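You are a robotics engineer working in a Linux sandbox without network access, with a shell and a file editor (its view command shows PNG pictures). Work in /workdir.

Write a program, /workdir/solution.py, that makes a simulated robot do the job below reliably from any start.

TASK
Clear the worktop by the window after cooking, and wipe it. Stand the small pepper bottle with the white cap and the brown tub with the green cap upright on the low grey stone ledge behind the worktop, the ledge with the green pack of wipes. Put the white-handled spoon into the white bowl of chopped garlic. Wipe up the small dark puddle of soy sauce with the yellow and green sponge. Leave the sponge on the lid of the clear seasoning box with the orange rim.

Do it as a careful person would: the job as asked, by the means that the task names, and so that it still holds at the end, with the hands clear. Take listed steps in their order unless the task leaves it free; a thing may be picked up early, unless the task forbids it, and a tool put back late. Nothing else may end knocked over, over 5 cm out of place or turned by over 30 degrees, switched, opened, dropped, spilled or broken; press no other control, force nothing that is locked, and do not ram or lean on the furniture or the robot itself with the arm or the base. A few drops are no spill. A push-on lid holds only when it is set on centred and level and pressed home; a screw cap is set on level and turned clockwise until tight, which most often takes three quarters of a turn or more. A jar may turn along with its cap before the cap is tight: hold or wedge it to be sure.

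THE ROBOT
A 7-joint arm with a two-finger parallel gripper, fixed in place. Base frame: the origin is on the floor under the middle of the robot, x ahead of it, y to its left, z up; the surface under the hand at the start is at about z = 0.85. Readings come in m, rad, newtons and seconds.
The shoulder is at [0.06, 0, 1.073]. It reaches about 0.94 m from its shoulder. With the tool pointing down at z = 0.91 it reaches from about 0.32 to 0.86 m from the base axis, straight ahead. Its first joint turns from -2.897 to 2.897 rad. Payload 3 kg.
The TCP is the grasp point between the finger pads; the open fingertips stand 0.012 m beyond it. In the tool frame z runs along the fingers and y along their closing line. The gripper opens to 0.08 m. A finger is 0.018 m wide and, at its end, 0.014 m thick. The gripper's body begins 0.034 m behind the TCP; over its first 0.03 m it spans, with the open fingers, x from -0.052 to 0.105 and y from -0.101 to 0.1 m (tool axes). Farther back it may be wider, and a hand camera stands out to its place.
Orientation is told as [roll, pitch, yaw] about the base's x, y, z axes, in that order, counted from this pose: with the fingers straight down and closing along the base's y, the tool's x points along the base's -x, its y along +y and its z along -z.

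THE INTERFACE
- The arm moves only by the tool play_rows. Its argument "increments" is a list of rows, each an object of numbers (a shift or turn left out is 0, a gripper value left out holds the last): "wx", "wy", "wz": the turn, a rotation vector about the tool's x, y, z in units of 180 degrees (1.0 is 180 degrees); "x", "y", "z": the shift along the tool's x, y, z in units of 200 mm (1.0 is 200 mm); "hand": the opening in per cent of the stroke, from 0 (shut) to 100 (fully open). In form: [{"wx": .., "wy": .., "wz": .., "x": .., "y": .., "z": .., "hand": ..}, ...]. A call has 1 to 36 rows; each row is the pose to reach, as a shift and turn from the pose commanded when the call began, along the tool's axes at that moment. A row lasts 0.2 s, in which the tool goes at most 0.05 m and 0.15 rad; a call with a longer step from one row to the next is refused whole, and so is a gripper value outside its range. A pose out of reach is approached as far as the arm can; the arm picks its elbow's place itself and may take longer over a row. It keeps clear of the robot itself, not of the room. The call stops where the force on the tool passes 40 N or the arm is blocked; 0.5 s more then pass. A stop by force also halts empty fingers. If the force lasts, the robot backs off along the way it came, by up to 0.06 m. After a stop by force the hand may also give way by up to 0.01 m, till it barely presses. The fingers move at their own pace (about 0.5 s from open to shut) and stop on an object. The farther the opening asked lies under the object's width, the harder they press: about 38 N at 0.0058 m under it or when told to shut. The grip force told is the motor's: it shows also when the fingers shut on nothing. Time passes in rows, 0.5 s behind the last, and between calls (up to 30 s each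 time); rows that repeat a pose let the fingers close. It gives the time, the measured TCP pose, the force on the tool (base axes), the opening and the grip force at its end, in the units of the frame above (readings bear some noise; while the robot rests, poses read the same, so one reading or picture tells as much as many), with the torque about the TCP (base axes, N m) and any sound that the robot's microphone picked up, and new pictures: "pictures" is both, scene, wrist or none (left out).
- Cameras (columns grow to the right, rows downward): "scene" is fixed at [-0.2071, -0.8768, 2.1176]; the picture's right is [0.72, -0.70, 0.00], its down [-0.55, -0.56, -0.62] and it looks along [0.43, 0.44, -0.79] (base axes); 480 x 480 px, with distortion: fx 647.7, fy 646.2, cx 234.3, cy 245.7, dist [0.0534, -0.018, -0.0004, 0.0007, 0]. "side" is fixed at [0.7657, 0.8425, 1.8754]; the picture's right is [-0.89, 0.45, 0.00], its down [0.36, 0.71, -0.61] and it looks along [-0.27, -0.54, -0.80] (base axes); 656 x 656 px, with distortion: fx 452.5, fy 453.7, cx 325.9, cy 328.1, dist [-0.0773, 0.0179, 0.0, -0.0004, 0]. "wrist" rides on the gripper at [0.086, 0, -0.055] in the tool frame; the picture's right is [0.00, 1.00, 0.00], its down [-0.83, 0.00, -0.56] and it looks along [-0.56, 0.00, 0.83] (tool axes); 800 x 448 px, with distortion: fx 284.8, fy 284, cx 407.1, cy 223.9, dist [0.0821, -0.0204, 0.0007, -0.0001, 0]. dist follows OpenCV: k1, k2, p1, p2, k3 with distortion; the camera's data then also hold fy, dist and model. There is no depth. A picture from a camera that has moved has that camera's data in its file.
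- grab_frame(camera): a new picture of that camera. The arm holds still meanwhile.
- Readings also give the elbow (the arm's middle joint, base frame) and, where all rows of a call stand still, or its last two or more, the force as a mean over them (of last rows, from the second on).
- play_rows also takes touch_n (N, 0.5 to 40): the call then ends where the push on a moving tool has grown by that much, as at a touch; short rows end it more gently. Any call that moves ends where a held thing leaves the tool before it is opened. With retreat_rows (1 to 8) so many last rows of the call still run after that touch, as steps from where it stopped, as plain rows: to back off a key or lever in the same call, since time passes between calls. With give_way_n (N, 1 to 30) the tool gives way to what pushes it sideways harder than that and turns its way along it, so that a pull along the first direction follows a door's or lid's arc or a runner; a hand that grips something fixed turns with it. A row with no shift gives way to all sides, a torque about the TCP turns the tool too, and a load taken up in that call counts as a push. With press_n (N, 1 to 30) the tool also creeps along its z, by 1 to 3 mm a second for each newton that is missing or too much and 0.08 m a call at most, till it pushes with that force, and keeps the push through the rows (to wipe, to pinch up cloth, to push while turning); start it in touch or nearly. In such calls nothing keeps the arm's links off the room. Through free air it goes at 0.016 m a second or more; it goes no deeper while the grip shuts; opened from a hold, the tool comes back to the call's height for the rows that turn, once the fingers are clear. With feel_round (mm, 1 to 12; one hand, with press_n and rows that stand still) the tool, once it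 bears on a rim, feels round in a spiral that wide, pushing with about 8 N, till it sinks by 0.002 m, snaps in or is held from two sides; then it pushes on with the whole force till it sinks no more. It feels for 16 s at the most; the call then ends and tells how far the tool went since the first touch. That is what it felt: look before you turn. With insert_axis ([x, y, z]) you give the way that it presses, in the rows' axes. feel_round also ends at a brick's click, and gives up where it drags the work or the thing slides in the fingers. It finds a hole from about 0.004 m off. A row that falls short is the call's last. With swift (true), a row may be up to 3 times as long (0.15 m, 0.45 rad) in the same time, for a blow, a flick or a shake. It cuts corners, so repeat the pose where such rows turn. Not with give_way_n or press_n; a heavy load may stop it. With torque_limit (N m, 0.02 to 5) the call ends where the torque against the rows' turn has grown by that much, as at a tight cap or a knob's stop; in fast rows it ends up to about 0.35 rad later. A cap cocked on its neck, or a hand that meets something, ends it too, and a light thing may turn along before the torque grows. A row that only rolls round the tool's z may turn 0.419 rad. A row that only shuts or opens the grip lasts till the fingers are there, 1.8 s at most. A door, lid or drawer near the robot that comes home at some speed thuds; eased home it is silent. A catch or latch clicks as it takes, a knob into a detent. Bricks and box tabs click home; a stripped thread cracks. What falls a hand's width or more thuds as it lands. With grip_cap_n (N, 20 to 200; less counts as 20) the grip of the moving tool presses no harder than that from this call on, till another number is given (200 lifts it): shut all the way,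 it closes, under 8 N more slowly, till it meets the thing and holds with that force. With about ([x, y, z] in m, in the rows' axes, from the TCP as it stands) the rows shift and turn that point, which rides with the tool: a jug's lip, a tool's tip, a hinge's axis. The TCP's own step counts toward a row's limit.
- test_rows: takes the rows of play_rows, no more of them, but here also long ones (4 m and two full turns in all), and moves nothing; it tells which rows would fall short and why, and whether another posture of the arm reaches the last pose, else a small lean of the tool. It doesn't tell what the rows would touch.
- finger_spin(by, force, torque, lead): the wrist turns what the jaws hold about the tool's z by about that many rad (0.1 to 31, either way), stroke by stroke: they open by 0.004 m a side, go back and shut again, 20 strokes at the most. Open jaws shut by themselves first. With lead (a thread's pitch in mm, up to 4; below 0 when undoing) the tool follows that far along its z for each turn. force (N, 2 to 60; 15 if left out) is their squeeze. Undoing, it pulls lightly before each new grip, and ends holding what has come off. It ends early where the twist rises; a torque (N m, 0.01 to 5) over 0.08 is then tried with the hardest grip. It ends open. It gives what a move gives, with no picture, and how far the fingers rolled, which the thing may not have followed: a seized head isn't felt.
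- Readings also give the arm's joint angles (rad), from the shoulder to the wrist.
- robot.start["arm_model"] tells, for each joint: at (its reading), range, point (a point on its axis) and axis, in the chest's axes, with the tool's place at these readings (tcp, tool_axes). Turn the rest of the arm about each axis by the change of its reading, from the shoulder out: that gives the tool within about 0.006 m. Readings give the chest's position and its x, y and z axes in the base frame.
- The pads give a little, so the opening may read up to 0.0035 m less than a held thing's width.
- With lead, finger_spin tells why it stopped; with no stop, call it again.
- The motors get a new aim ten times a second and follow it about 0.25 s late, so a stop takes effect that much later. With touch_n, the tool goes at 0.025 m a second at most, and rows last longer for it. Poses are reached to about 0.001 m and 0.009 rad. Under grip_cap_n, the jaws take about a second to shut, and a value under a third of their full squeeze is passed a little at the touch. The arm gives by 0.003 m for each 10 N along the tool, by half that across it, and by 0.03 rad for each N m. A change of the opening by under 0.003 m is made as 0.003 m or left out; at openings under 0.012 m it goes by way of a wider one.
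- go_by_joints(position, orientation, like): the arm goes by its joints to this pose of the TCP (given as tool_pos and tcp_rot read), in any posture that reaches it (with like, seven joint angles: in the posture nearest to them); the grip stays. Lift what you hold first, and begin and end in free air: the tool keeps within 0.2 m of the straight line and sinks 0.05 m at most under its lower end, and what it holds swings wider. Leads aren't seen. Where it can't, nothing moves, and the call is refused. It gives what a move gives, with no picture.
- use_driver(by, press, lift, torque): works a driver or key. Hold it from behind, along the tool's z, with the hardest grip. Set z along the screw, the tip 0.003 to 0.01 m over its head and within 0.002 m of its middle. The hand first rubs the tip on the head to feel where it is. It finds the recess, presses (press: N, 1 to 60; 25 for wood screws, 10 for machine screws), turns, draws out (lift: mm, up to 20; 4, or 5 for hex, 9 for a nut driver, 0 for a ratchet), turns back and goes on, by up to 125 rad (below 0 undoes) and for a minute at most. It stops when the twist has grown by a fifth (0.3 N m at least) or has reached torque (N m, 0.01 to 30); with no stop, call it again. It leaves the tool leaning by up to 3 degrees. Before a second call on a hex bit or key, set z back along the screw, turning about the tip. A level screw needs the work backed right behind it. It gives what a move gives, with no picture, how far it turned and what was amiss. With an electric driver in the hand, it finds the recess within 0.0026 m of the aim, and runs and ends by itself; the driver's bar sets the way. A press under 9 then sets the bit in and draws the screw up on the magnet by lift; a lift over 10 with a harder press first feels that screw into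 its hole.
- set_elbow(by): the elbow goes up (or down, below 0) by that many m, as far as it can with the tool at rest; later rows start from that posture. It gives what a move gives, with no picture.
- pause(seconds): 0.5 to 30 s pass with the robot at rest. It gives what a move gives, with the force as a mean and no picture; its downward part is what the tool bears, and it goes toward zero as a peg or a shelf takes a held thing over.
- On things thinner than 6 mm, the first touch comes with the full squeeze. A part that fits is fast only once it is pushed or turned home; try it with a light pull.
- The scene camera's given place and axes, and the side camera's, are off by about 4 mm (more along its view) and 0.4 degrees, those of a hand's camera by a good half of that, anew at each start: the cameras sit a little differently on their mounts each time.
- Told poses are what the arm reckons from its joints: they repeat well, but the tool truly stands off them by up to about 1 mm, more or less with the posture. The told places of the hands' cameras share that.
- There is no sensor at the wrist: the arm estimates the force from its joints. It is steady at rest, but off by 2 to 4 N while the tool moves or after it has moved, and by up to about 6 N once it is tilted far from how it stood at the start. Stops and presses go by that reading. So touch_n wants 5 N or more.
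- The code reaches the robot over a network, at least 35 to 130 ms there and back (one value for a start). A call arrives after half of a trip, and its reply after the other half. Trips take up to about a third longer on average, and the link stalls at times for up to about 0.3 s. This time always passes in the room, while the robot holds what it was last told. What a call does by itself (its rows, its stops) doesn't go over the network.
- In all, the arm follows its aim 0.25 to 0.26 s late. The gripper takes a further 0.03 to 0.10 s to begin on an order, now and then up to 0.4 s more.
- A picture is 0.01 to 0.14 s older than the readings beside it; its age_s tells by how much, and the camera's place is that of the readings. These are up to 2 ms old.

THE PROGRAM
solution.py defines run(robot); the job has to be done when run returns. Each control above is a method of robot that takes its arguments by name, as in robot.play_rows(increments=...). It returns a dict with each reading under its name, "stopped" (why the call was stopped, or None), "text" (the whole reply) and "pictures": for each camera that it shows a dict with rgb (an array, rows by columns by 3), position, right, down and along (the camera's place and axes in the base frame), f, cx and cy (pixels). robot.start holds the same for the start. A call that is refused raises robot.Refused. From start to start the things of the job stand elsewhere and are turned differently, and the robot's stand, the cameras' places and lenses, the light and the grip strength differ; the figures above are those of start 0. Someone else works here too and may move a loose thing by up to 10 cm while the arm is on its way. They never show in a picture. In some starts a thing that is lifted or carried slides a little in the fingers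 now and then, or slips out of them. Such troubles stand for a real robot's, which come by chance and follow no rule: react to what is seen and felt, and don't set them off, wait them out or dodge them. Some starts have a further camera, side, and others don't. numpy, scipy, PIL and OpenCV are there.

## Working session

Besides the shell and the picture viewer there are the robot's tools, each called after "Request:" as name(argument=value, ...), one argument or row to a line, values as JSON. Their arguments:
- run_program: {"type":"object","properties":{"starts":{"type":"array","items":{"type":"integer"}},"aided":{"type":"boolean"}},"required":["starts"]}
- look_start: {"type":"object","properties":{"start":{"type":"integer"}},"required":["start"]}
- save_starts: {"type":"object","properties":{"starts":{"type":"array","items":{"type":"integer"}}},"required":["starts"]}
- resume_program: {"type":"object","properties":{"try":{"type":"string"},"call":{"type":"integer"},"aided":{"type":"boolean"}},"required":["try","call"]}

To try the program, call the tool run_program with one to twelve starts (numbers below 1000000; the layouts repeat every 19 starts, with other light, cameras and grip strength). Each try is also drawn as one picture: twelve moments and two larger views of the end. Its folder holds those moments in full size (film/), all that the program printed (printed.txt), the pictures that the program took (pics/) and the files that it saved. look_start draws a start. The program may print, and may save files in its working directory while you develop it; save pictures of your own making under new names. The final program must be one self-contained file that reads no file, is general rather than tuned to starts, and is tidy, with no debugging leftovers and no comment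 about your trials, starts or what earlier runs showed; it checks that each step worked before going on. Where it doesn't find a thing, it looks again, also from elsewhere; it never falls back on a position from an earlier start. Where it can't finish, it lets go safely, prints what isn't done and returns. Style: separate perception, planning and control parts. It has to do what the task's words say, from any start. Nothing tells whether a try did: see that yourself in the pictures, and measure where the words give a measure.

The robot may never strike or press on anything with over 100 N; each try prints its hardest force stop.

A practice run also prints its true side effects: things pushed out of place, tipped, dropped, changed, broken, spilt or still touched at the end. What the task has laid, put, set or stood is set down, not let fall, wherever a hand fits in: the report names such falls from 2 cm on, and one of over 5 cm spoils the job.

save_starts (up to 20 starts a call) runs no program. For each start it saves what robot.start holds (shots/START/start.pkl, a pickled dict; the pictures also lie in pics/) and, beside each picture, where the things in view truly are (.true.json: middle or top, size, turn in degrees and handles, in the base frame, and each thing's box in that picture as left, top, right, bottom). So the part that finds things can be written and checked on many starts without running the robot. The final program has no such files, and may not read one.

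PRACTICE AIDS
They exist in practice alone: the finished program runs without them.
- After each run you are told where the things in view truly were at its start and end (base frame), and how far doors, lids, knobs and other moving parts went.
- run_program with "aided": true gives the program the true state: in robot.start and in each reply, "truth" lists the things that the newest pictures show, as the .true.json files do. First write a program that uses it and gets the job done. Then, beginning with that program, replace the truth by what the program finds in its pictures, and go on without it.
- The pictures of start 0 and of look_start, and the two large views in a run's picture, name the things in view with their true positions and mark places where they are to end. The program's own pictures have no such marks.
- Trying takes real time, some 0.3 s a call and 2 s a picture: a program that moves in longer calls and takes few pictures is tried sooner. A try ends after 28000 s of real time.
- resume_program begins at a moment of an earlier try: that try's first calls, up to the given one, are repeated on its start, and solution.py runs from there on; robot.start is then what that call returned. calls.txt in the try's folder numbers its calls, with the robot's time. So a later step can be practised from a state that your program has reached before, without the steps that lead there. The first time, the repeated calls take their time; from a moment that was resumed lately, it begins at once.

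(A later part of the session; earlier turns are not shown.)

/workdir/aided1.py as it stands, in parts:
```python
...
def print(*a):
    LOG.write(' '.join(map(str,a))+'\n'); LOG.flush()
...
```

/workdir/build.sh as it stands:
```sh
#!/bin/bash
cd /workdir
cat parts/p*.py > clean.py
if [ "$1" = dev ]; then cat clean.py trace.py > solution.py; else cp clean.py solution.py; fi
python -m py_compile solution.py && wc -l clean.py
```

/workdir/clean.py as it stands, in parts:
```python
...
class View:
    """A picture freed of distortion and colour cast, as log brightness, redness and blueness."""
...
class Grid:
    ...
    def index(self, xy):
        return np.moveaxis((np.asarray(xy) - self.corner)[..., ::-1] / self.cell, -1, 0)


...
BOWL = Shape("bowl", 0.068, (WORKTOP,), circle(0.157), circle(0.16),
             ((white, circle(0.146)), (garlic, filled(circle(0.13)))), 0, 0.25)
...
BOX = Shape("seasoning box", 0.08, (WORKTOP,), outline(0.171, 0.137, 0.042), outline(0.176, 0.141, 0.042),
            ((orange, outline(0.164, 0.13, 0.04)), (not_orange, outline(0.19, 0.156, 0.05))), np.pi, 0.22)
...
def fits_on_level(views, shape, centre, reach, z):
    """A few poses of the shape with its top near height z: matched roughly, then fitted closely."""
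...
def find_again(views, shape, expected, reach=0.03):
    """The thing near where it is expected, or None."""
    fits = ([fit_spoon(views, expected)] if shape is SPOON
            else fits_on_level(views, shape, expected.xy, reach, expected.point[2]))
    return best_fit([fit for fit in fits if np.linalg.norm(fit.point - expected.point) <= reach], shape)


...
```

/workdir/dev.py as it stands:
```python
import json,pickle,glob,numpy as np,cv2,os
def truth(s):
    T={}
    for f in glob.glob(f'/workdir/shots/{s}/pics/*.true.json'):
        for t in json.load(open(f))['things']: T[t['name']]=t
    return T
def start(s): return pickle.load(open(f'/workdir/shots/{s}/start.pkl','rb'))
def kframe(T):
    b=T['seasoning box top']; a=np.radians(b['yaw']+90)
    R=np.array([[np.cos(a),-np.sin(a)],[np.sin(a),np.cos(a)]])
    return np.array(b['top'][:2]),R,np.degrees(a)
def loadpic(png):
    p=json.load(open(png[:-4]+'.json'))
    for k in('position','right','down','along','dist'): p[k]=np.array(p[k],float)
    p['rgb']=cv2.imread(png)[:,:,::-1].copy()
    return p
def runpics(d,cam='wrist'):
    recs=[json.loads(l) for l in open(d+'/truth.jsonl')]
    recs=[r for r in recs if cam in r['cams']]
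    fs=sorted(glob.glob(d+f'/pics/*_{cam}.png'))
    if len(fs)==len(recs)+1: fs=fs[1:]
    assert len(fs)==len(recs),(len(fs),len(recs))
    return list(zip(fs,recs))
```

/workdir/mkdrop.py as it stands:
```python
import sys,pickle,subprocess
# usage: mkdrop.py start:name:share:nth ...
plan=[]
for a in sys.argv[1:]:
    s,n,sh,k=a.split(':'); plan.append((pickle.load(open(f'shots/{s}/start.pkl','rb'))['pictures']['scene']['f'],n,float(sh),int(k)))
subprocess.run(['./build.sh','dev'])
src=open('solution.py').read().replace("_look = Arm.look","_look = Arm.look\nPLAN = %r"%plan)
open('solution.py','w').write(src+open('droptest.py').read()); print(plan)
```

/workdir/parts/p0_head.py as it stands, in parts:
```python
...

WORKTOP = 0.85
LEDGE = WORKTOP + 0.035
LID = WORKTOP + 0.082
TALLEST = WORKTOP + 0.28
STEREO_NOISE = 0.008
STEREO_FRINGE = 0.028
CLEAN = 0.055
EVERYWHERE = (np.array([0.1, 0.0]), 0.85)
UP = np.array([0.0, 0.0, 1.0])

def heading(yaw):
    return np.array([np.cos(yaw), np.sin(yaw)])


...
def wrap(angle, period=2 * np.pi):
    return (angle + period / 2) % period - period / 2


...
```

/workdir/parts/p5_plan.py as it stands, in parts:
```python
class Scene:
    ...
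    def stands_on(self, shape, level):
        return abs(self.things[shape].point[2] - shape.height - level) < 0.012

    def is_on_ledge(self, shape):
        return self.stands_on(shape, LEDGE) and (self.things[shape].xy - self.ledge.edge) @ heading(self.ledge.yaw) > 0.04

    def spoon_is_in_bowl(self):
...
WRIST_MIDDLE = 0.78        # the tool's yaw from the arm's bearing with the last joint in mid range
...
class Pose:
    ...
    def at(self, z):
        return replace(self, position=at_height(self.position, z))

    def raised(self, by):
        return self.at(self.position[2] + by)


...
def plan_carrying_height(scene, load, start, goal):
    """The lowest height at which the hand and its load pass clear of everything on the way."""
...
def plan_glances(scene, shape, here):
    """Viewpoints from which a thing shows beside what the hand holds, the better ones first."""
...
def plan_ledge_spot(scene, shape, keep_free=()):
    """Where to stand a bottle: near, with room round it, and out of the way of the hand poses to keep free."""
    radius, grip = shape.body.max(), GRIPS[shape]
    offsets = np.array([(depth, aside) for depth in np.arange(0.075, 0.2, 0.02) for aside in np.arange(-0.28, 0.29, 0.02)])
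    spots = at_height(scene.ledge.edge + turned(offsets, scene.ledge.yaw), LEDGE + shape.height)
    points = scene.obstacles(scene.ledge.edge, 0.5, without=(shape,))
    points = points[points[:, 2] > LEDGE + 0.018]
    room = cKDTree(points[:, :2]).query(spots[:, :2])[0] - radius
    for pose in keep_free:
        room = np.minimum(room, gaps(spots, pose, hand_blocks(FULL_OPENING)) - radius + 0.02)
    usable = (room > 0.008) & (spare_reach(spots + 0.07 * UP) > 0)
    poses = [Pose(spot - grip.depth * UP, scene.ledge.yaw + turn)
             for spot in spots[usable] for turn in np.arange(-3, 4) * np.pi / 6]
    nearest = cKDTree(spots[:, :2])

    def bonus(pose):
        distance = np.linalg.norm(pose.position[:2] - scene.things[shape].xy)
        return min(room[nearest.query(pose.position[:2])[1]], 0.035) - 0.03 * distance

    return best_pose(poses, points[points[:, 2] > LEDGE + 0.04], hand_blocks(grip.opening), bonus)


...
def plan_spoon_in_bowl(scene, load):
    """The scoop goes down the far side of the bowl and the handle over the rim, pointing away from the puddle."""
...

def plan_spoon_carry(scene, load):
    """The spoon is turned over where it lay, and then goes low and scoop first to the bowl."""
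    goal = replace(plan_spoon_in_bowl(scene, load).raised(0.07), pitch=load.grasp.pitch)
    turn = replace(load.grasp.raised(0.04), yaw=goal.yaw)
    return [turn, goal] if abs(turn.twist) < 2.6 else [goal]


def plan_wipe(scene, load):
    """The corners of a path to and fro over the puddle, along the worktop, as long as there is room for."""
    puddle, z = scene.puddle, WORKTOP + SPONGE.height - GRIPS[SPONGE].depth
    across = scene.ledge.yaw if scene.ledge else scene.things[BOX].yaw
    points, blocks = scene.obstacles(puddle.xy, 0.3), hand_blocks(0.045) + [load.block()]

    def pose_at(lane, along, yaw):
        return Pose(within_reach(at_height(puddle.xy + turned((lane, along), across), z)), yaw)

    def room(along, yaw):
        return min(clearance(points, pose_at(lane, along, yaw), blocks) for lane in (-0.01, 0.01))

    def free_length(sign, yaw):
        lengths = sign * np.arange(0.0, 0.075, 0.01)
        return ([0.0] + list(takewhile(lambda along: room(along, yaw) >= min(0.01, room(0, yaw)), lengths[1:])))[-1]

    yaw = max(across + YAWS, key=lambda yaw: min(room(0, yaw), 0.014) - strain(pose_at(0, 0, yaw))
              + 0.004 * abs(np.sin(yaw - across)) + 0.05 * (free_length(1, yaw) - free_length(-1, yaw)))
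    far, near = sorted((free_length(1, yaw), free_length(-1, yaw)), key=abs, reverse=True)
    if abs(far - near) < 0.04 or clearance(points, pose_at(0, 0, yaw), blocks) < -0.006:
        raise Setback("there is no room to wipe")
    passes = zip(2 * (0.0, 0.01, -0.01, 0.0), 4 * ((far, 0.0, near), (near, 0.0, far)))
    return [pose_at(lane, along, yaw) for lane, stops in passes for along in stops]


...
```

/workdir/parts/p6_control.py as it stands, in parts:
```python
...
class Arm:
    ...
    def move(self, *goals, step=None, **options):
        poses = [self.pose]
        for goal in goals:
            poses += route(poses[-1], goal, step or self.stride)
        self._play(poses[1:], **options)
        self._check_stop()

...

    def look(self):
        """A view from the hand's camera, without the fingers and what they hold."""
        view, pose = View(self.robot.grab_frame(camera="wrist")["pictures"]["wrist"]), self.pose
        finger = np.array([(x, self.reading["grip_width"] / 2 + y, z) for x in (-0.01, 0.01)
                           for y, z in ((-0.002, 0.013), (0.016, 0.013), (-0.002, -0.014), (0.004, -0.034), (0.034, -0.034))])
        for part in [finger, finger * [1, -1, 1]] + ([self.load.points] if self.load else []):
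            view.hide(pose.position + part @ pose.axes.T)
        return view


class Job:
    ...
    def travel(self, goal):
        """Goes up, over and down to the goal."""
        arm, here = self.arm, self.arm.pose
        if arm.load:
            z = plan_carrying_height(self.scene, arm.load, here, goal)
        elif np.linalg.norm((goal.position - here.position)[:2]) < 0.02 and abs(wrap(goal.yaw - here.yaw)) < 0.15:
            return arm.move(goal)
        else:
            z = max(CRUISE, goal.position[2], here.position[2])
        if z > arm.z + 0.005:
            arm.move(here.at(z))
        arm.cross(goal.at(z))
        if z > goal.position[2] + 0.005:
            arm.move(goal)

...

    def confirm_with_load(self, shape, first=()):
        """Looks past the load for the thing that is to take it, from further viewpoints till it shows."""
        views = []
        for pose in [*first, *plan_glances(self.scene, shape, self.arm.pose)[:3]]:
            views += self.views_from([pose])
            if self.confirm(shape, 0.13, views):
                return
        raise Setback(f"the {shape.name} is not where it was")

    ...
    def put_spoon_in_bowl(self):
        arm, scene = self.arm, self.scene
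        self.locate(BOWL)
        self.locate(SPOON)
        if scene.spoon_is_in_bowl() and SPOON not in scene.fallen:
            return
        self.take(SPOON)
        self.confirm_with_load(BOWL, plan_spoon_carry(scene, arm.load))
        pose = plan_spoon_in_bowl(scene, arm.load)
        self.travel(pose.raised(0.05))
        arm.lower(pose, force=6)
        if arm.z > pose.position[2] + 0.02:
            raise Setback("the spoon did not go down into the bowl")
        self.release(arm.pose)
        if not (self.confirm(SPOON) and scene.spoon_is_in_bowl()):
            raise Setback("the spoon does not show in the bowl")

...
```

Request:
run_program(
  starts=[40,42,45,48],
  aided=true,
)

```text
start 40: the program ran to its end; ended at 151 s after 102 calls; force stops 0; side effects: sponge was laid on the spill, not wiped over it; picture: runs/019_start40/film.png
truly, at the start (base frame, m): white pepper bottle middle [0.41, -0.01, 0.903], turned -90.0 degrees; stone ledge top [0.69, 0.33, 0.885], turned -90.0 degrees; chicken powder tub middle [0.344, 0.291, 0.895], turned -39.0 degrees; white-handled spoon middle [0.392, 0.109, 0.94], turned -123.0 degrees; white bowl middle [0.374, -0.167, 0.884], turned 112.0 degrees; sponge middle [0.299, -0.516, 0.866]; seasoning box top top [0.386, 0.106, 0.932], turned -90.0 degrees; seasoning box clasp middle [0.484, 0.106, 0.935], turned to 88.0 degrees (shut 0.0, open 90.0); lid middle [0.554, 0.034, 0.973], turned -90.0 degrees; wipes pack lid middle [0.572, 0.246, 0.951], turned to -0.0 degrees (shut 0.0, open 150.0); wipes lid frame middle [0.572, 0.247, 0.947], turned -90.0 degrees; seasoning box lid middle [0.386, 0.106, 0.93], turned to -0.0 degrees (shut 0.0, open 105.0); lid middle [0.41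, -0.01, 0.951], turned -90.0 degrees; kitchen wipes pack middle [0.57, 0.247, 0.915]; five-spice jar middle [0.554, 0.034, 0.933], turned -90.0 degrees; stock cup middle [0.422, 0.136, 0.889], turned -90.0 degrees
truly, at the end (base frame, m): white pepper bottle middle [0.676, 0.011, 0.938], turned -153.0 degrees; chicken powder tub middle [0.344, 0.291, 0.895], turned -39.0 degrees; white-handled spoon middle [0.394, -0.133, 0.915], turned -119.0 degrees; white bowl middle [0.373, -0.168, 0.884], turned 111.0 degrees; sponge middle [0.299, -0.516, 0.866]; seasoning box top top [0.386, 0.106, 0.932], turned -90.0 degrees; lid middle [0.554, 0.034, 0.973], turned -90.0 degrees; five-spice jar middle [0.554, 0.034, 0.933], turned -90.0 degrees; lid middle [0.632, -0.146, 1.111], turned -125.0 degrees; soy sauce bottle middle [0.632, -0.146, 1.001], turned -125.0 degrees; seasoning box lid middle [0.386, 0.106, 0.93], turned to -0.0 degrees (shut 0.0, open 105.0); sugar cup middle [0.422, 0.074, 0.889], turned -90.0 degrees; seasoning box clasp middle [0.484, 0.106, 0.935], turned to 88.0 degrees (shut 0.0, open 90.0); salt cup middle [0.343, 0.074, 0.889], turned -90.0 degrees; light switch rocker middle [0.601, -0.256, 0.967], turned to 7.0 degrees (shut -7.0, open 7.0); little plastic spoon middle [0.381, 0.106, 0.886], turned -142.0 degrees
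truly, parts that move: seasoning box clasp turns from 0 (shut) to 90 (open) degrees: 88 at the start, 88 to 88 on the way, 88 at the end; wipes pack lid turns from 0 (shut) to 150 (open) degrees: -0 at the start, -0 to -0 on the way, -0 at the end; seasoning box lid turns from 0 (shut) to 105 (open) degrees: -0 at the start, -0 to -0 on the way, -0 at the end; light switch rocker turns from -7 (shut) to 7 (open) degrees: 7 at the start, 7 to 7 on the way, 7 at the end
None

start 42: the program ran to its end; ended at 155 s after 97 calls; force stops 0; side effects: sponge was laid on the spill, not wiped over it; picture: runs/019_start42/film.png
truly, at the start (base frame, m): white pepper bottle middle [0.267, 0.25, 0.903], turned 176.0 degrees; stone ledge top [0.255, 0.721, 0.885], turned -45.0 degrees; chicken powder tub middle [0.001, 0.462, 0.895], turned 2.0 degrees; white-handled spoon middle [0.197, 0.386, 0.939], turned 62.0 degrees; white bowl middle [0.369, 0.127, 0.884], turned 15.0 degrees; sponge middle [0.583, -0.165, 0.866]; seasoning box top top [0.198, 0.348, 0.932], turned -45.0 degrees; lid middle [0.368, 0.415, 0.973], turned -45.0 degrees; lid middle [0.55, 0.344, 1.111], turned -80.0 degrees; lid middle [0.267, 0.25, 0.951], turned 176.0 degrees; five-spice jar middle [0.368, 0.415, 0.933], turned -45.0 degrees; seasoning box clasp middle [0.267, 0.418, 0.935], turned to 88.0 degrees (shut 0.0, open 90.0); seasoning box lid middle [0.198, 0.348, 0.93], turned to -0.0 degrees (shut 0.0, open 105.0); soy sauce bottle middle [0.55, 0.344, 1.001], turned -80.0 degrees; sugar cup middle [0.246, 0.351, 0.889], turned -45.0 degrees; stock cup middle [0.202, 0.395, 0.889], turned -45.0 degrees
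truly, at the end (base frame, m): white pepper bottle middle [0.458, 0.471, 0.938], turned 133.0 degrees; stone ledge top [0.255, 0.721, 0.885], turned -45.0 degrees; chicken powder tub middle [0.001, 0.462, 0.895], turned 2.0 degrees; white-handled spoon middle [0.335, 0.163, 0.912], turned -46.0 degrees; white bowl middle [0.369, 0.127, 0.884], turned 15.0 degrees; sponge middle [0.583, -0.165, 0.866]; seasoning box top top [0.198, 0.348, 0.932], turned -45.0 degrees; seasoning box lid middle [0.198, 0.348, 0.93], turned to -0.0 degrees (shut 0.0, open 105.0); salt cup middle [0.19, 0.295, 0.889], turned -45.0 degrees; sugar cup middle [0.246, 0.351, 0.889], turned -45.0 degrees; lid middle [0.368, 0.415, 0.973], turned -45.0 degrees; little plastic spoon middle [0.195, 0.344, 0.886], turned -97.0 degrees; seasoning box clasp middle [0.267, 0.418, 0.935], turned to 88.0 degrees (shut 0.0, open 90.0); seasoning box middle [0.199, 0.35, 0.889], turned -45.0 degrees; five-spice jar middle [0.368, 0.415, 0.933], turned -45.0 degrees; pepper cup middle [0.146, 0.339, 0.889], turned -45.0 degrees
truly, parts that move: seasoning box clasp turns from 0 (shut) to 90 (open) degrees: 88 at the start, 88 to 88 on the way, 88 at the end; seasoning box lid turns from 0 (shut) to 105 (open) degrees: -0 at the start, -0 to -0 on the way, -0 at the end; light switch rocker turns from -7 (shut) to 7 (open) degrees: 7 at the start, 7 to 7 on the way, 7 at the end; wipes pack lid turns from 0 (shut) to 150 (open) degrees: -0 at the start, -0 to -0 on the way, -0 at the end
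None

start 45: the program ran to its end; ended at 151 s after 99 calls; force stops 0; side effects: sponge was laid on the spill, not wiped over it; picture: runs/019_start45/film.png
truly, at the start (base frame, m): white pepper bottle middle [0.392, 0.314, 0.903], turned -46.0 degrees; stone ledge top [0.325, 0.721, 0.885], turned -45.0 degrees; chicken powder tub middle [0.118, 0.472, 0.895], turned -103.0 degrees; white-handled spoon middle [0.264, 0.354, 0.94], turned -8.0 degrees; white bowl middle [0.36, 0.156, 0.884], turned -45.0 degrees; sponge middle [0.707, -0.151, 0.866]; seasoning box top top [0.268, 0.348, 0.932], turned -45.0 degrees; seasoning box lid middle [0.268, 0.348, 0.93], turned to -0.0 degrees (shut 0.0, open 105.0); seasoning box clasp middle [0.337, 0.418, 0.935], turned to 88.0 degrees (shut 0.0, open 90.0); lid middle [0.118, 0.472, 0.935], turned -103.0 degrees; lid middle [0.438, 0.415, 0.973], turned -45.0 degrees; wipes pack lid middle [0.301, 0.578, 0.951], turned to -0.0 degrees (shut 0.0, open 150.0); lid middle [0.392, 0.314, 0.951], turned -46.0 degrees; wipes lid frame middle [0.3, 0.579, 0.947], turned -45.0 degrees; stock cup middle [0.273, 0.395, 0.889], turned -45.0 degrees; pepper cup middle [0.217, 0.339, 0.889], turned -45.0 degrees
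truly, at the end (base frame, m): white pepper bottle middle [0.487, 0.509, 0.938], turned -45.0 degrees; stone ledge top [0.325, 0.721, 0.885], turned -45.0 degrees; chicken powder tub middle [0.118, 0.472, 0.895], turned -103.0 degrees; white-handled spoon middle [0.322, 0.182, 0.913], turned -29.0 degrees; white bowl middle [0.36, 0.156, 0.884], turned -45.0 degrees; sponge middle [0.707, -0.151, 0.866]; seasoning box top top [0.268, 0.348, 0.932], turned -45.0 degrees; seasoning box lid middle [0.268, 0.348, 0.93], turned to -0.0 degrees (shut 0.0, open 105.0); salt cup middle [0.261, 0.295, 0.889], turned -45.0 degrees; little plastic spoon middle [0.265, 0.344, 0.886], turned -97.0 degrees; sugar cup middle [0.317, 0.351, 0.889], turned -45.0 degrees; seasoning box middle [0.27, 0.35, 0.889], turned -45.0 degrees; pepper cup middle [0.217, 0.339, 0.889], turned -45.0 degrees; seasoning box clasp middle [0.337, 0.418, 0.935], turned to 88.0 degrees (shut 0.0, open 90.0); stock cup middle [0.273, 0.395, 0.889], turned -45.0 degrees; lid middle [0.438, 0.415, 0.973], turned -45.0 degrees
truly, parts that move: seasoning box lid turns from 0 (shut) to 105 (open) degrees: -0 at the start, -0 to -0 on the way, -0 at the end; seasoning box clasp turns from 0 (shut) to 90 (open) degrees: 88 at the start, 88 to 88 on the way, 88 at the end; wipes pack lid turns from 0 (shut) to 150 (open) degrees: -0 at the start, -0 to -0 on the way, -0 at the end
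None

start 48: the program ran to its end; ended at 155 s after 102 calls; force stops 0; side effects: sponge was laid on the spill, not wiped over it; picture: runs/019_start48/film.png
truly, at the start (base frame, m): white pepper bottle middle [0.36, 0.14, 0.903], turned -90.0 degrees; stone ledge top [0.64, 0.48, 0.885], turned -90.0 degrees; chicken powder tub middle [0.27, 0.461, 0.895], turned 133.0 degrees; white-handled spoon middle [0.281, 0.282, 0.934], turned 152.0 degrees; white bowl middle [0.365, -0.004, 0.884], turned -2.0 degrees; sponge middle [0.267, -0.456, 0.866]; seasoning box top top [0.336, 0.256, 0.932], turned -90.0 degrees; lid middle [0.582, 0.004, 1.111], turned -125.0 degrees; soy sauce bottle middle [0.582, 0.004, 1.001], turned -125.0 degrees; light switch rocker middle [0.55, -0.106, 0.967], turned to 7.0 degrees (shut -7.0, open 7.0); lid middle [0.36, 0.14, 0.951], turned -90.0 degrees; lid middle [0.504, 0.183, 0.973], turned -90.0 degrees; starch bag middle [0.495, -0.172, 0.934], turned -87.0 degrees; five-spice jar middle [0.504, 0.183, 0.933], turned -90.0 degrees; crumpled tissue middle [0.409, -0.183, 0.872], its own corners [[0.377, -0.193, 0.854], [0.407, -0.193, 0.853], [0.459, -0.178, 0.851], [0.411, -0.151, 0.864]], 26% lying open; seasoning box clasp middle [0.434, 0.256, 0.935], turned to 88.0 degrees (shut 0.0, open 90.0)
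truly, at the end (base frame, m): white pepper bottle middle [0.627, 0.157, 0.938], turned -119.0 degrees; stone ledge top [0.64, 0.48, 0.885], turned -90.0 degrees; chicken powder tub middle [0.27, 0.461, 0.895], turned 133.0 degrees; white-handled spoon middle [0.376, -0.042, 0.915], turned 106.0 degrees; white bowl middle [0.365, -0.003, 0.884], turned -2.0 degrees; sponge middle [0.267, -0.456, 0.866]; seasoning box top top [0.336, 0.256, 0.932], turned -90.0 degrees; light switch rocker middle [0.55, -0.106, 0.967], turned to 7.0 degrees (shut -7.0, open 7.0); starch bag middle [0.495, -0.172, 0.934], turned -87.0 degrees; crumpled tissue middle [0.409, -0.183, 0.872], its own corners [[0.377, -0.193, 0.854], [0.407, -0.193, 0.853], [0.459, -0.178, 0.851], [0.411, -0.151, 0.864]], 26% lying open; lid middle [0.582, 0.004, 1.111], turned -125.0 degrees; soy sauce bottle middle [0.582, 0.004, 1.001], turned -125.0 degrees; lid middle [0.504, 0.183, 0.973], turned -90.0 degrees; five-spice jar middle [0.504, 0.183, 0.933], turned -90.0 degrees; lid middle [0.627, 0.157, 0.986], turned -119.0 degrees; noodle packet middle [0.44, -0.37, 0.866], turned -82.0 degrees
truly, parts that move: light switch rocker turns from -7 (shut) to 7 (open) degrees: 7 at the start, 7 to 7 on the way, 7 at the end; seasoning box clasp turns from 0 (shut) to 90 (open) degrees: 88 at the start, 88 to 88 on the way, 88 at the end; seasoning box lid turns from 0 (shut) to 105 (open) degrees: -0 at the start, -0 to -0 on the way, -0 at the end; wipes pack lid turns from 0 (shut) to 150 (open) degrees: -0 at the start, -0 to -0 on the way, -0 at the end
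None
```

```bash
cd /workdir && for s in 40 42 45 48; do echo == $s; grep -v ' q \[' runs/019_start$s/log.txt | sed -n '/plan_grasp  spoon .* -> /,$p' | grep -E 'grip  0.000|bowl|carrying|STOP|!!' | tail -12 | cut -c1-200; done
```

```text
== 40
  328 t 127.1 plan_carrying_height   P(0.417 0.149 0.946 y56 p0 tw-0.2) P(0.417 0.149 0.986 y60 p0 tw-0.1) -> 0.986
  333 t 128.8      bowl fits ['S(0.387 -0.133 0.918 y0 p0 s0.04)', 'S(0.363 -0.133 0.918 y0 p0 s0.04)', 'S(0.366 -0.133 0.918 y0 p0 s0.04)']
  333 t 128.8 find_again bowl S(0.375 -0.165 0.918 y0 p0 s0.90) 0.130 -> None
  333 t 128.8 plan_carrying_height   P(0.418 0.150 0.986 y60 p0 tw-0.1) P(0.416 -0.094 1.005 y60 p0 tw0.5) -> 1.005
  340 t 134.2      bowl fits ['S(0.385 -0.151 0.918 y0 p0 s0.06)', 'S(0.360 -0.121 0.918 y0 p0 s0.05)', 'S(0.384 -0.119 0.918 y0 p0 s0.05)']
  340 t 134.2 find_again bowl S(0.375 -0.165 0.918 y0 p0 s0.90) 0.130 -> None
  340 t 134.2 plan_carrying_height   P(0.416 -0.094 1.006 y60 p0 tw0.5) P(0.365 -0.075 1.068 y0 p0 tw-0.5) -> 1.068
  345 t 137.9      bowl fits ['S(0.374 -0.165 0.918 y0 p0 s0.48)', 'S(0.340 -0.189 0.918 y0 p0 s0.06)', 'S(0.426 -0.159 0.918 y0 p0 s0.05)']
  345 t 137.9 find_again bowl S(0.375 -0.165 0.918 y0 p0 s0.90) 0.130 -> S(0.374 -0.165 0.918 y0 p0 s0.48)
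  345 t 137.9 plan_spoon_in_bowl   -> P(0.415 -0.094 0.935 y60 p-20 tw0.5)
  345 t 137.9 plan_carrying_height   P(0.365 -0.076 1.068 y1 p0 tw-0.5) P(0.415 -0.094 0.985 y60 p-20 tw0.5) -> 1.068
  369 t 151.3 attempt  put_spoon_in_bowl -> None P(0.415 -0.095 1.051 y60 p-20 tw0.5) w0.0363 g0.1 F [-0.5  0.2 -2.1] elb1.38
== 42
  323 t 131.8 grip  0.000 -> None P(0.177 0.353 0.947 y62 p-0 tw-0.9) w0.0139 g27.8 F [-0.8 -0.1  0.7] elb1.40
  323 t 131.8 plan_spoon_in_bowl   -> P(0.310 0.187 0.936 y315 p16 tw-2.2)
  323 t 131.8 plan_carrying_height   P(0.177 0.353 0.947 y62 p-0 tw-0.9) P(0.310 0.187 1.006 y315 p0 tw-2.2) -> 1.026
  334 t 138.3      bowl fits ['S(0.366 0.132 0.918 y0 p0 s0.11)', 'S(0.483 0.077 0.918 y0 p0 s0.05)', 'S(0.461 0.084 0.918 y0 p0 s0.05)']
  334 t 138.3 find_again bowl S(0.368 0.129 0.918 y0 p0 s0.88) 0.130 -> None
  334 t 138.3 plan_carrying_height   P(0.310 0.187 1.006 y-45 p0 tw-2.2) P(0.314 0.202 1.068 y30 p0 tw-0.9) -> 1.068
  341 t 143.0      bowl fits ['S(0.366 0.132 0.918 y0 p0 s0.56)', 'S(0.295 0.143 0.918 y0 p0 s0.04)', 'S(0.314 0.201 0.918 y0 p0 s0.03)']
  341 t 143.0 find_again bowl S(0.368 0.129 0.918 y0 p0 s0.88) 0.130 -> S(0.366 0.132 0.918 y0 p0 s0.56)
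  341 t 143.0 plan_spoon_in_bowl   -> P(0.308 0.190 0.936 y315 p16 tw-2.2)
  341 t 143.0 plan_carrying_height   P(0.314 0.203 1.068 y30 p0 tw-0.9) P(0.308 0.190 0.986 y315 p16 tw-2.2) -> 1.068
  357 t 154.9 attempt  put_spoon_in_bowl -> None P(0.307 0.190 1.051 y-45 p16 tw-2.2) w0.0356 g0.0 F [ 0.1 -0.8  0.2] elb1.37
== 45
  323 t 127.4 plan_carrying_height   P(0.225 0.358 0.947 y-8 p0 tw-2.1) P(0.226 0.359 0.986 y330 p0 tw-2.4) -> 0.986
  329 t 130.9      bowl fits ['S(0.359 0.156 0.918 y0 p0 s0.05)', 'S(0.345 0.207 0.918 y0 p0 s0.04)', 'S(0.433 0.192 0.918 y0 p0 s0.04)']
  329 t 130.9 find_again bowl S(0.364 0.157 0.918 y0 p0 s0.91) 0.130 -> None
  330 t 130.9 plan_carrying_height   P(0.226 0.358 0.987 y-30 p0 tw-2.4) P(0.293 0.198 1.005 y330 p0 tw-2.0) -> 1.005
  334 t 133.9      bowl fits ['S(0.359 0.156 0.918 y0 p0 s0.16)', 'S(0.352 0.222 0.918 y0 p0 s0.07)', 'S(0.385 0.132 0.918 y0 p0 s0.05)']
  334 t 133.9 find_again bowl S(0.364 0.157 0.918 y0 p0 s0.91) 0.130 -> None
  334 t 133.9 plan_carrying_height   P(0.293 0.198 1.005 y-30 p0 tw-2.0) P(0.310 0.230 1.068 y30 p0 tw-1.0) -> 1.068
  341 t 139.2      bowl fits ['S(0.363 0.157 0.918 y0 p0 s0.59)', 'S(0.336 0.200 0.918 y0 p0 s0.08)', 'S(0.420 0.117 0.918 y0 p0 s0.03)']
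  341 t 139.2 find_again bowl S(0.364 0.157 0.918 y0 p0 s0.91) 0.130 -> S(0.363 0.157 0.918 y0 p0 s0.59)
  341 t 139.2 plan_spoon_in_bowl   -> P(0.292 0.198 0.935 y330 p19 tw-2.0)
  341 t 139.2 plan_carrying_height   P(0.311 0.230 1.067 y30 p0 tw-1.0) P(0.292 0.198 0.985 y330 p19 tw-2.0) -> 1.067
  355 t 150.8 attempt  put_spoon_in_bowl -> None P(0.293 0.198 1.051 y-30 p19 tw-2.0) w0.0355 g0.0 F [ 1.2 -0.3 -0.8] elb1.37
== 48
  329 t 128.3 plan_carrying_height   P(0.324 0.261 0.946 y152 p0 tw1.1) P(0.325 0.261 0.986 y105 p0 tw0.3) -> 1.006
  337 t 132.2      bowl fits ['S(0.337 0.094 0.918 y0 p0 s0.05)', 'S(0.375 0.115 0.918 y0 p0 s0.04)', 'S(0.311 0.089 0.918 y0 p0 s0.04)']
  337 t 132.2 find_again bowl S(0.365 -0.006 0.918 y0 p0 s0.87) 0.130 -> None
  337 t 132.2 plan_carrying_height   P(0.325 0.261 0.988 y105 p-0 tw0.3) P(0.386 -0.086 1.006 y105 p0 tw1.3) -> 1.006
  346 t 138.6      bowl fits ['S(0.367 -0.007 0.918 y0 p0 s0.13)', 'S(0.387 0.035 0.918 y0 p0 s0.05)', 'S(0.378 0.109 0.918 y0 p0 s0.05)']
  346 t 138.6 find_again bowl S(0.365 -0.006 0.918 y0 p0 s0.87) 0.130 -> None
  346 t 138.6 plan_carrying_height   P(0.388 -0.086 1.005 y105 p0 tw1.3) P(0.375 0.084 1.068 y180 p0 tw2.1) -> 1.068
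  353 t 143.3      bowl fits ['S(0.366 -0.002 0.918 y0 p0 s0.59)', 'S(0.388 0.034 0.918 y0 p0 s0.08)', 'S(0.382 0.069 0.918 y0 p0 s0.06)']
  353 t 143.3 find_again bowl S(0.365 -0.006 0.918 y0 p0 s0.87) 0.130 -> S(0.366 -0.002 0.918 y0 p0 s0.59)
  353 t 143.3 plan_spoon_in_bowl   -> P(0.387 -0.082 0.936 y105 p9 tw1.3)
  353 t 143.3 plan_carrying_height   P(0.375 0.085 1.068 y-180 p0 tw2.1) P(0.387 -0.082 0.986 y105 p9 tw1.3) -> 1.068
  375 t 155.0 attempt  put_spoon_in_bowl -> None P(0.388 -0.082 1.051 y105 p8 tw1.3) w0.0357 g0.0 F [ 0.4 -0.1 -1.4] elb1.37
```

```bash
cd /workdir && cat > t19.py <<'E'
from dv import *
import pickle
for s in list(range(0,39)):
    st=pickle.load(open(f'shots/{s}/start.pkl','rb')); T=truth(s)
    v=View(st['pictures']['scene']); out=[]
    for sh,n,z in ((BOWL,'white bowl',0.918),(BOX,'seasoning box',0.93)):
        if n not in T: continue
        c=np.array(T[n]['centre'][:2])
        f=sorted(fits_on_level([v],sh,c,0.13,z),key=lambda f:-f.score)
        out.append(' '.join('%.2f@%.0f'%(x.score,1000*np.linalg.norm(x.xy-c)) for x in f))
    print(s,np.round(v.position,2),' | '.join(out))
E
python t19.py
```

```text
0 [-0.21 -0.88  2.12] 0.70@6 0.08@94 0.07@84
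1 [-0.11  0.84  1.69] 0.37@8 0.05@67 0.04@80
2 [-0.11  0.82  1.89] 0.59@15 0.09@51 0.04@54
3 [-0.25 -0.69  1.63] 0.45@6 0.09@120 0.06@72
4 [ 0.55 -0.61  1.68] 0.59@9 0.07@52 0.07@68
5 [ 0.86 -1.1   2.05] 0.59@17 0.07@55 0.06@72
6 [-0.12 -1.15  1.87] 0.61@18 0.08@63 0.07@62
7 [ 0.65 -0.31  1.96] 0.84@3 0.04@54 0.02@58
8 [ 0.35 -0.6   1.67] 0.61@6 0.08@61 0.05@107 | 0.28@10 0.06@45 0.06@35
9 [ 0.8 -0.5  1.7] 0.68@9 0.09@64 0.04@64 | 0.42@8 0.07@55 0.04@121
10 [0.32 1.05 2.06] 0.68@7 0.10@48 0.10@53
11 [ 0.99 -0.19  1.9 ] 0.83@5 0.04@62 0.04@85
12 [-0.1   1.02  1.86] 0.43@16 0.06@58 0.05@74
13 [-0.52  0.61  1.94] 0.47@3 0.02@61
14 [ 0.79 -0.51  1.81] 0.58@4 0.09@68 0.08@49
15 [ 0.75 -0.4   1.86] 0.75@15 0.12@66 0.06@81
16 [ 0.14 -0.94  2.1 ] 0.64@4 0.07@59 0.03@114 | 0.48@7 0.09@45 0.07@65
17 [ 0.85 -0.16  1.84] 0.77@4 0.12@48 0.08@61
18 [-0.21 -0.88  2.07] 0.61@4 0.10@33 0.09@30
19 [-0.11  0.87  1.62] 0.20@4 0.04@51 0.03@72
20 [ 0.47 -1.19  2.  ] 0.58@19 0.07@52 0.06@40 | 0.47@16 0.09@48 0.07@31
21 [-0.49 -1.24  2.1 ] 0.50@9 0.08@62 0.08@55
22 [ 0.09 -0.84  1.74] 0.71@9 0.07@67 0.06@64 | 0.54@8 0.07@81 0.05@47
23 [-0.46  0.73  2.02] 0.61@10 0.12@47 0.05@83
24 [ 0.39 -0.52  1.73] 0.65@6 0.10@35 0.07@92
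25 [ 0.29 -0.87  1.83] 0.78@12 0.07@68 0.06@51
26 [ 0.83 -0.38  1.81] 0.83@3 0.06@53 0.04@58
27 [-0.69  0.51  1.74] 0.48@11 0.05@55 0.04@61
28 [ 0.94 -0.37  2.25] 0.80@4 0.07@61 0.04@57
29 [-0.12  0.92  2.03] 0.47@9 0.10@67 0.08@49
30 [ 0.61 -0.59  1.75] 0.70@11 0.10@46 0.08@69
31 [0.16 0.94 2.06] 0.53@17 0.05@48 0.04@94
32 [ 0.31 -0.54  1.79] 0.60@5 0.15@29 0.09@66 | 0.29@4 0.05@47 0.04@100
33 [ 0.92 -0.55  1.65] 0.39@1 0.06@75 0.05@53 | 0.22@7 0.05@22 0.04@106
34 [-0.49  0.88  1.94] 0.61@20 0.12@72 0.07@65
35 [ 0.41 -0.83  1.75] 0.67@10 0.04@70 0.03@112
36 [ 0.59 -0.19  1.94] 0.82@4 0.06@68 0.04@47
37 [0.02 0.89 1.8 ] 0.41@8 0.09@34 0.07@62 | 0.47@6 0.08@36 0.07@26
38 [ 0.   -0.79  1.82] 0.69@9 0.06@56 0.05@65
```

```bash
cd /workdir && python - <<'E'
p='parts/p6_control.py'; s=open(p).read()
s=s.replace('''    def confirm_with_load(self, shape, first=()):
        """Looks past the load for the thing that is to take it, from further viewpoints till it shows."""
        views = []
        for pose in [*first, *plan_glances(self.scene, shape, self.arm.pose)[:3]]:
''','''    def confirm_with_load(self, shape):
        """Checks on the thing that is to take the load: from afar, and if in doubt past the load."""
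        if find_again([self.arm.picture("scene")], shape, self.scene.things[shape], reach=0.025):
            return
        views = []
        for pose in plan_glances(self.scene, shape, self.arm.pose)[:3]:
''')
s=s.replace('''        self.confirm_with_load(BOWL, plan_spoon_carry(scene, arm.load))
''','''        self.travel(plan_spoon_turn(scene, arm.load))
        self.confirm_with_load(BOWL)
''')
s=s.replace('''    def look(self):
        """A view from the hand's camera, without the fingers and what they hold."""
        view, pose = View(self.robot.grab_frame(camera="wrist")["pictures"]["wrist"]), self.pose
        finger = np.array([(x, self.reading["grip_width"] / 2 + y, z) for x in (-0.01, 0.01)
                           for y, z in ((-0.002, 0.013), (0.016, 0.013), (-0.002, -0.014), (0.004, -0.034), (0.034, -0.034))])
''','''    def picture(self, camera):
        return View(self.robot.grab_frame(camera=camera)["pictures"][camera])

    def look(self):
        """A view from the hand's camera, without the fingers and what they hold."""
        view, pose = self.picture("wrist"), self.pose
        profile = ((-0.002, 0.013), (0.016, 0.013), (-0.002, -0.014), (0.004, -0.034), (0.034, -0.034))
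        finger = np.array([(x, self.reading["grip_width"] / 2 + y, z) for x in (-0.01, 0.01) for y, z in profile])
''')
s=s.replace('''        if arm.load:
            z = plan_carrying_height(self.scene, arm.load, here, goal)
        elif np.linalg.norm((goal.position - here.position)[:2]) < 0.02 and abs(wrap(goal.yaw - here.yaw)) < 0.15:
            return arm.move(goal)
        else:
''','''        if arm.load:
            z = plan_carrying_height(self.scene, arm.load, here, goal)
        elif np.linalg.norm((goal.position - here.position)[:2]) < 0.02 and abs(wrap(goal.yaw - here.yaw)) < 0.15:
            arm.move(goal)
            return
        else:
''')
open(p,'w').write(s)
p='parts/p5_plan.py'; s=open(p).read()
i=s.index('def plan_spoon_carry'); j=s.index('def plan_wipe')
s=s[:i]+'''def plan_spoon_turn(scene, load):
    """The spoon is turned just over where it lay, to go to the bowl low and scoop first."""
    here, goal = load.grasp.raised(0.04), plan_spoon_in_bowl(scene, load)
    return replace(here, yaw=here.swing + WRIST_MIDDLE + np.clip(goal.twist + goal.swing - here.swing, -2.5, 2.5))


'''+s[j:]
s=s.replace('''        return self.stands_on(shape, LEDGE) and (self.things[shape].xy - self.ledge.edge) @ heading(self.ledge.yaw) > 0.04
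''','''        depth = (self.things[shape].xy - self.ledge.edge) @ heading(self.ledge.yaw)
        return self.stands_on(shape, LEDGE) and depth > 0.04
''')
s=s.replace('''    offsets = np.array([(depth, aside) for depth in np.arange(0.075, 0.2, 0.02) for aside in np.arange(-0.28, 0.29, 0.02)])
''','''    offsets = np.array(list(product(np.arange(0.075, 0.2, 0.02), np.arange(-0.28, 0.29, 0.02))))
''')
open(p,'w').write(s)
p='parts/p0_head.py'; s=open(p).read()
s=s.replace('''WORKTOP = 0.85
LEDGE = WORKTOP + 0.035
LID = WORKTOP + 0.082
TALLEST = WORKTOP + 0.28
STEREO_NOISE = 0.008
STEREO_FRINGE = 0.028
CLEAN = 0.055
EVERYWHERE = (np.array([0.1, 0.0]), 0.85)
''','''WORKTOP = 0.85
LEDGE = WORKTOP + 0.035
LID = WORKTOP + 0.082
TALLEST = WORKTOP + 0.28                   # the tops of the tall bottles
STEREO_NOISE = 0.008                       # by which the highest stereo points overshoot a top
STEREO_FRINGE = 0.028                      # stereo points this near to a known thing belong to it
CLEAN = 0.055                              # a patch darker than the stone by a greater share is a stain
EVERYWHERE = (np.array([0.1, 0.0]), 0.85)  # the centre and radius of all that the arm reaches
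''')
open(p,'w').write(s)
E
awk 'length>120{print FILENAME": "FNR}' parts/*.py; cat parts/p0_head.py | sed -n 17,28p; grep -n "nth" droptest.py
```

```text
from scipy.spatial.transform import Rotation

WORKTOP = 0.85
LEDGE = WORKTOP + 0.035
LID = WORKTOP + 0.082
TALLEST = WORKTOP + 0.28                   # the tops of the tall bottles
STEREO_NOISE = 0.008                       # by which the highest stereo points overshoot a top
STEREO_FRINGE = 0.028                      # stereo points this near to a known thing belong to it
CLEAN = 0.055                              # a patch darker than the stone by a greater share is a stain
EVERYWHERE = (np.array([0.1, 0.0]), 0.85)  # the centre and radius of all that the arm reaches
UP = np.array([0.0, 0.0, 1.0])

6:    name, share, nth = min(PLAN, key=lambda row: abs(row[0] - f))[1:]
13:            if state['n'] == nth:
```

```bash
cd /workdir && python - <<'E'
p='parts/p5_plan.py'; s=open(p).read()
s=s.replace('''    here, goal = load.grasp.raised(0.04), plan_spoon_in_bowl(scene, load)
    return replace(here, yaw=here.swing + WRIST_MIDDLE + np.clip(goal.twist + goal.swing - here.swing, -2.5, 2.5))
''','''    here, goal = load.grasp, plan_spoon_in_bowl(scene, load)
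    turn = replace(here, yaw=here.swing + WRIST_MIDDLE + np.clip(goal.twist + goal.swing - here.swing, -2.5, 2.5))
    return turn.at(plan_carrying_height(scene, load, here, turn.raised(0.04)))
''')
open(p,'w').write(s)
E
python mkdrop.py 41:spoon:0.3:2 42:spoon:0.5:2 43:spoon:0.65:2 47:spoon:0.4:2 49:spoon:0.8:2 51:spoon:0.55:2 40:spoon:0.6:2 44:spoon:0.2:2
```

```text
1255 clean.py
[(382.0, 'spoon', 0.3, 2), (647.7, 'spoon', 0.5, 2), (472.4, 'spoon', 0.65, 2), (472.3, 'spoon', 0.4, 2), (373.1, 'spoon', 0.8, 2), (617.8, 'spoon', 0.55, 2), (496.3, 'spoon', 0.6, 2), (323.4, 'spoon', 0.2, 2)]
```

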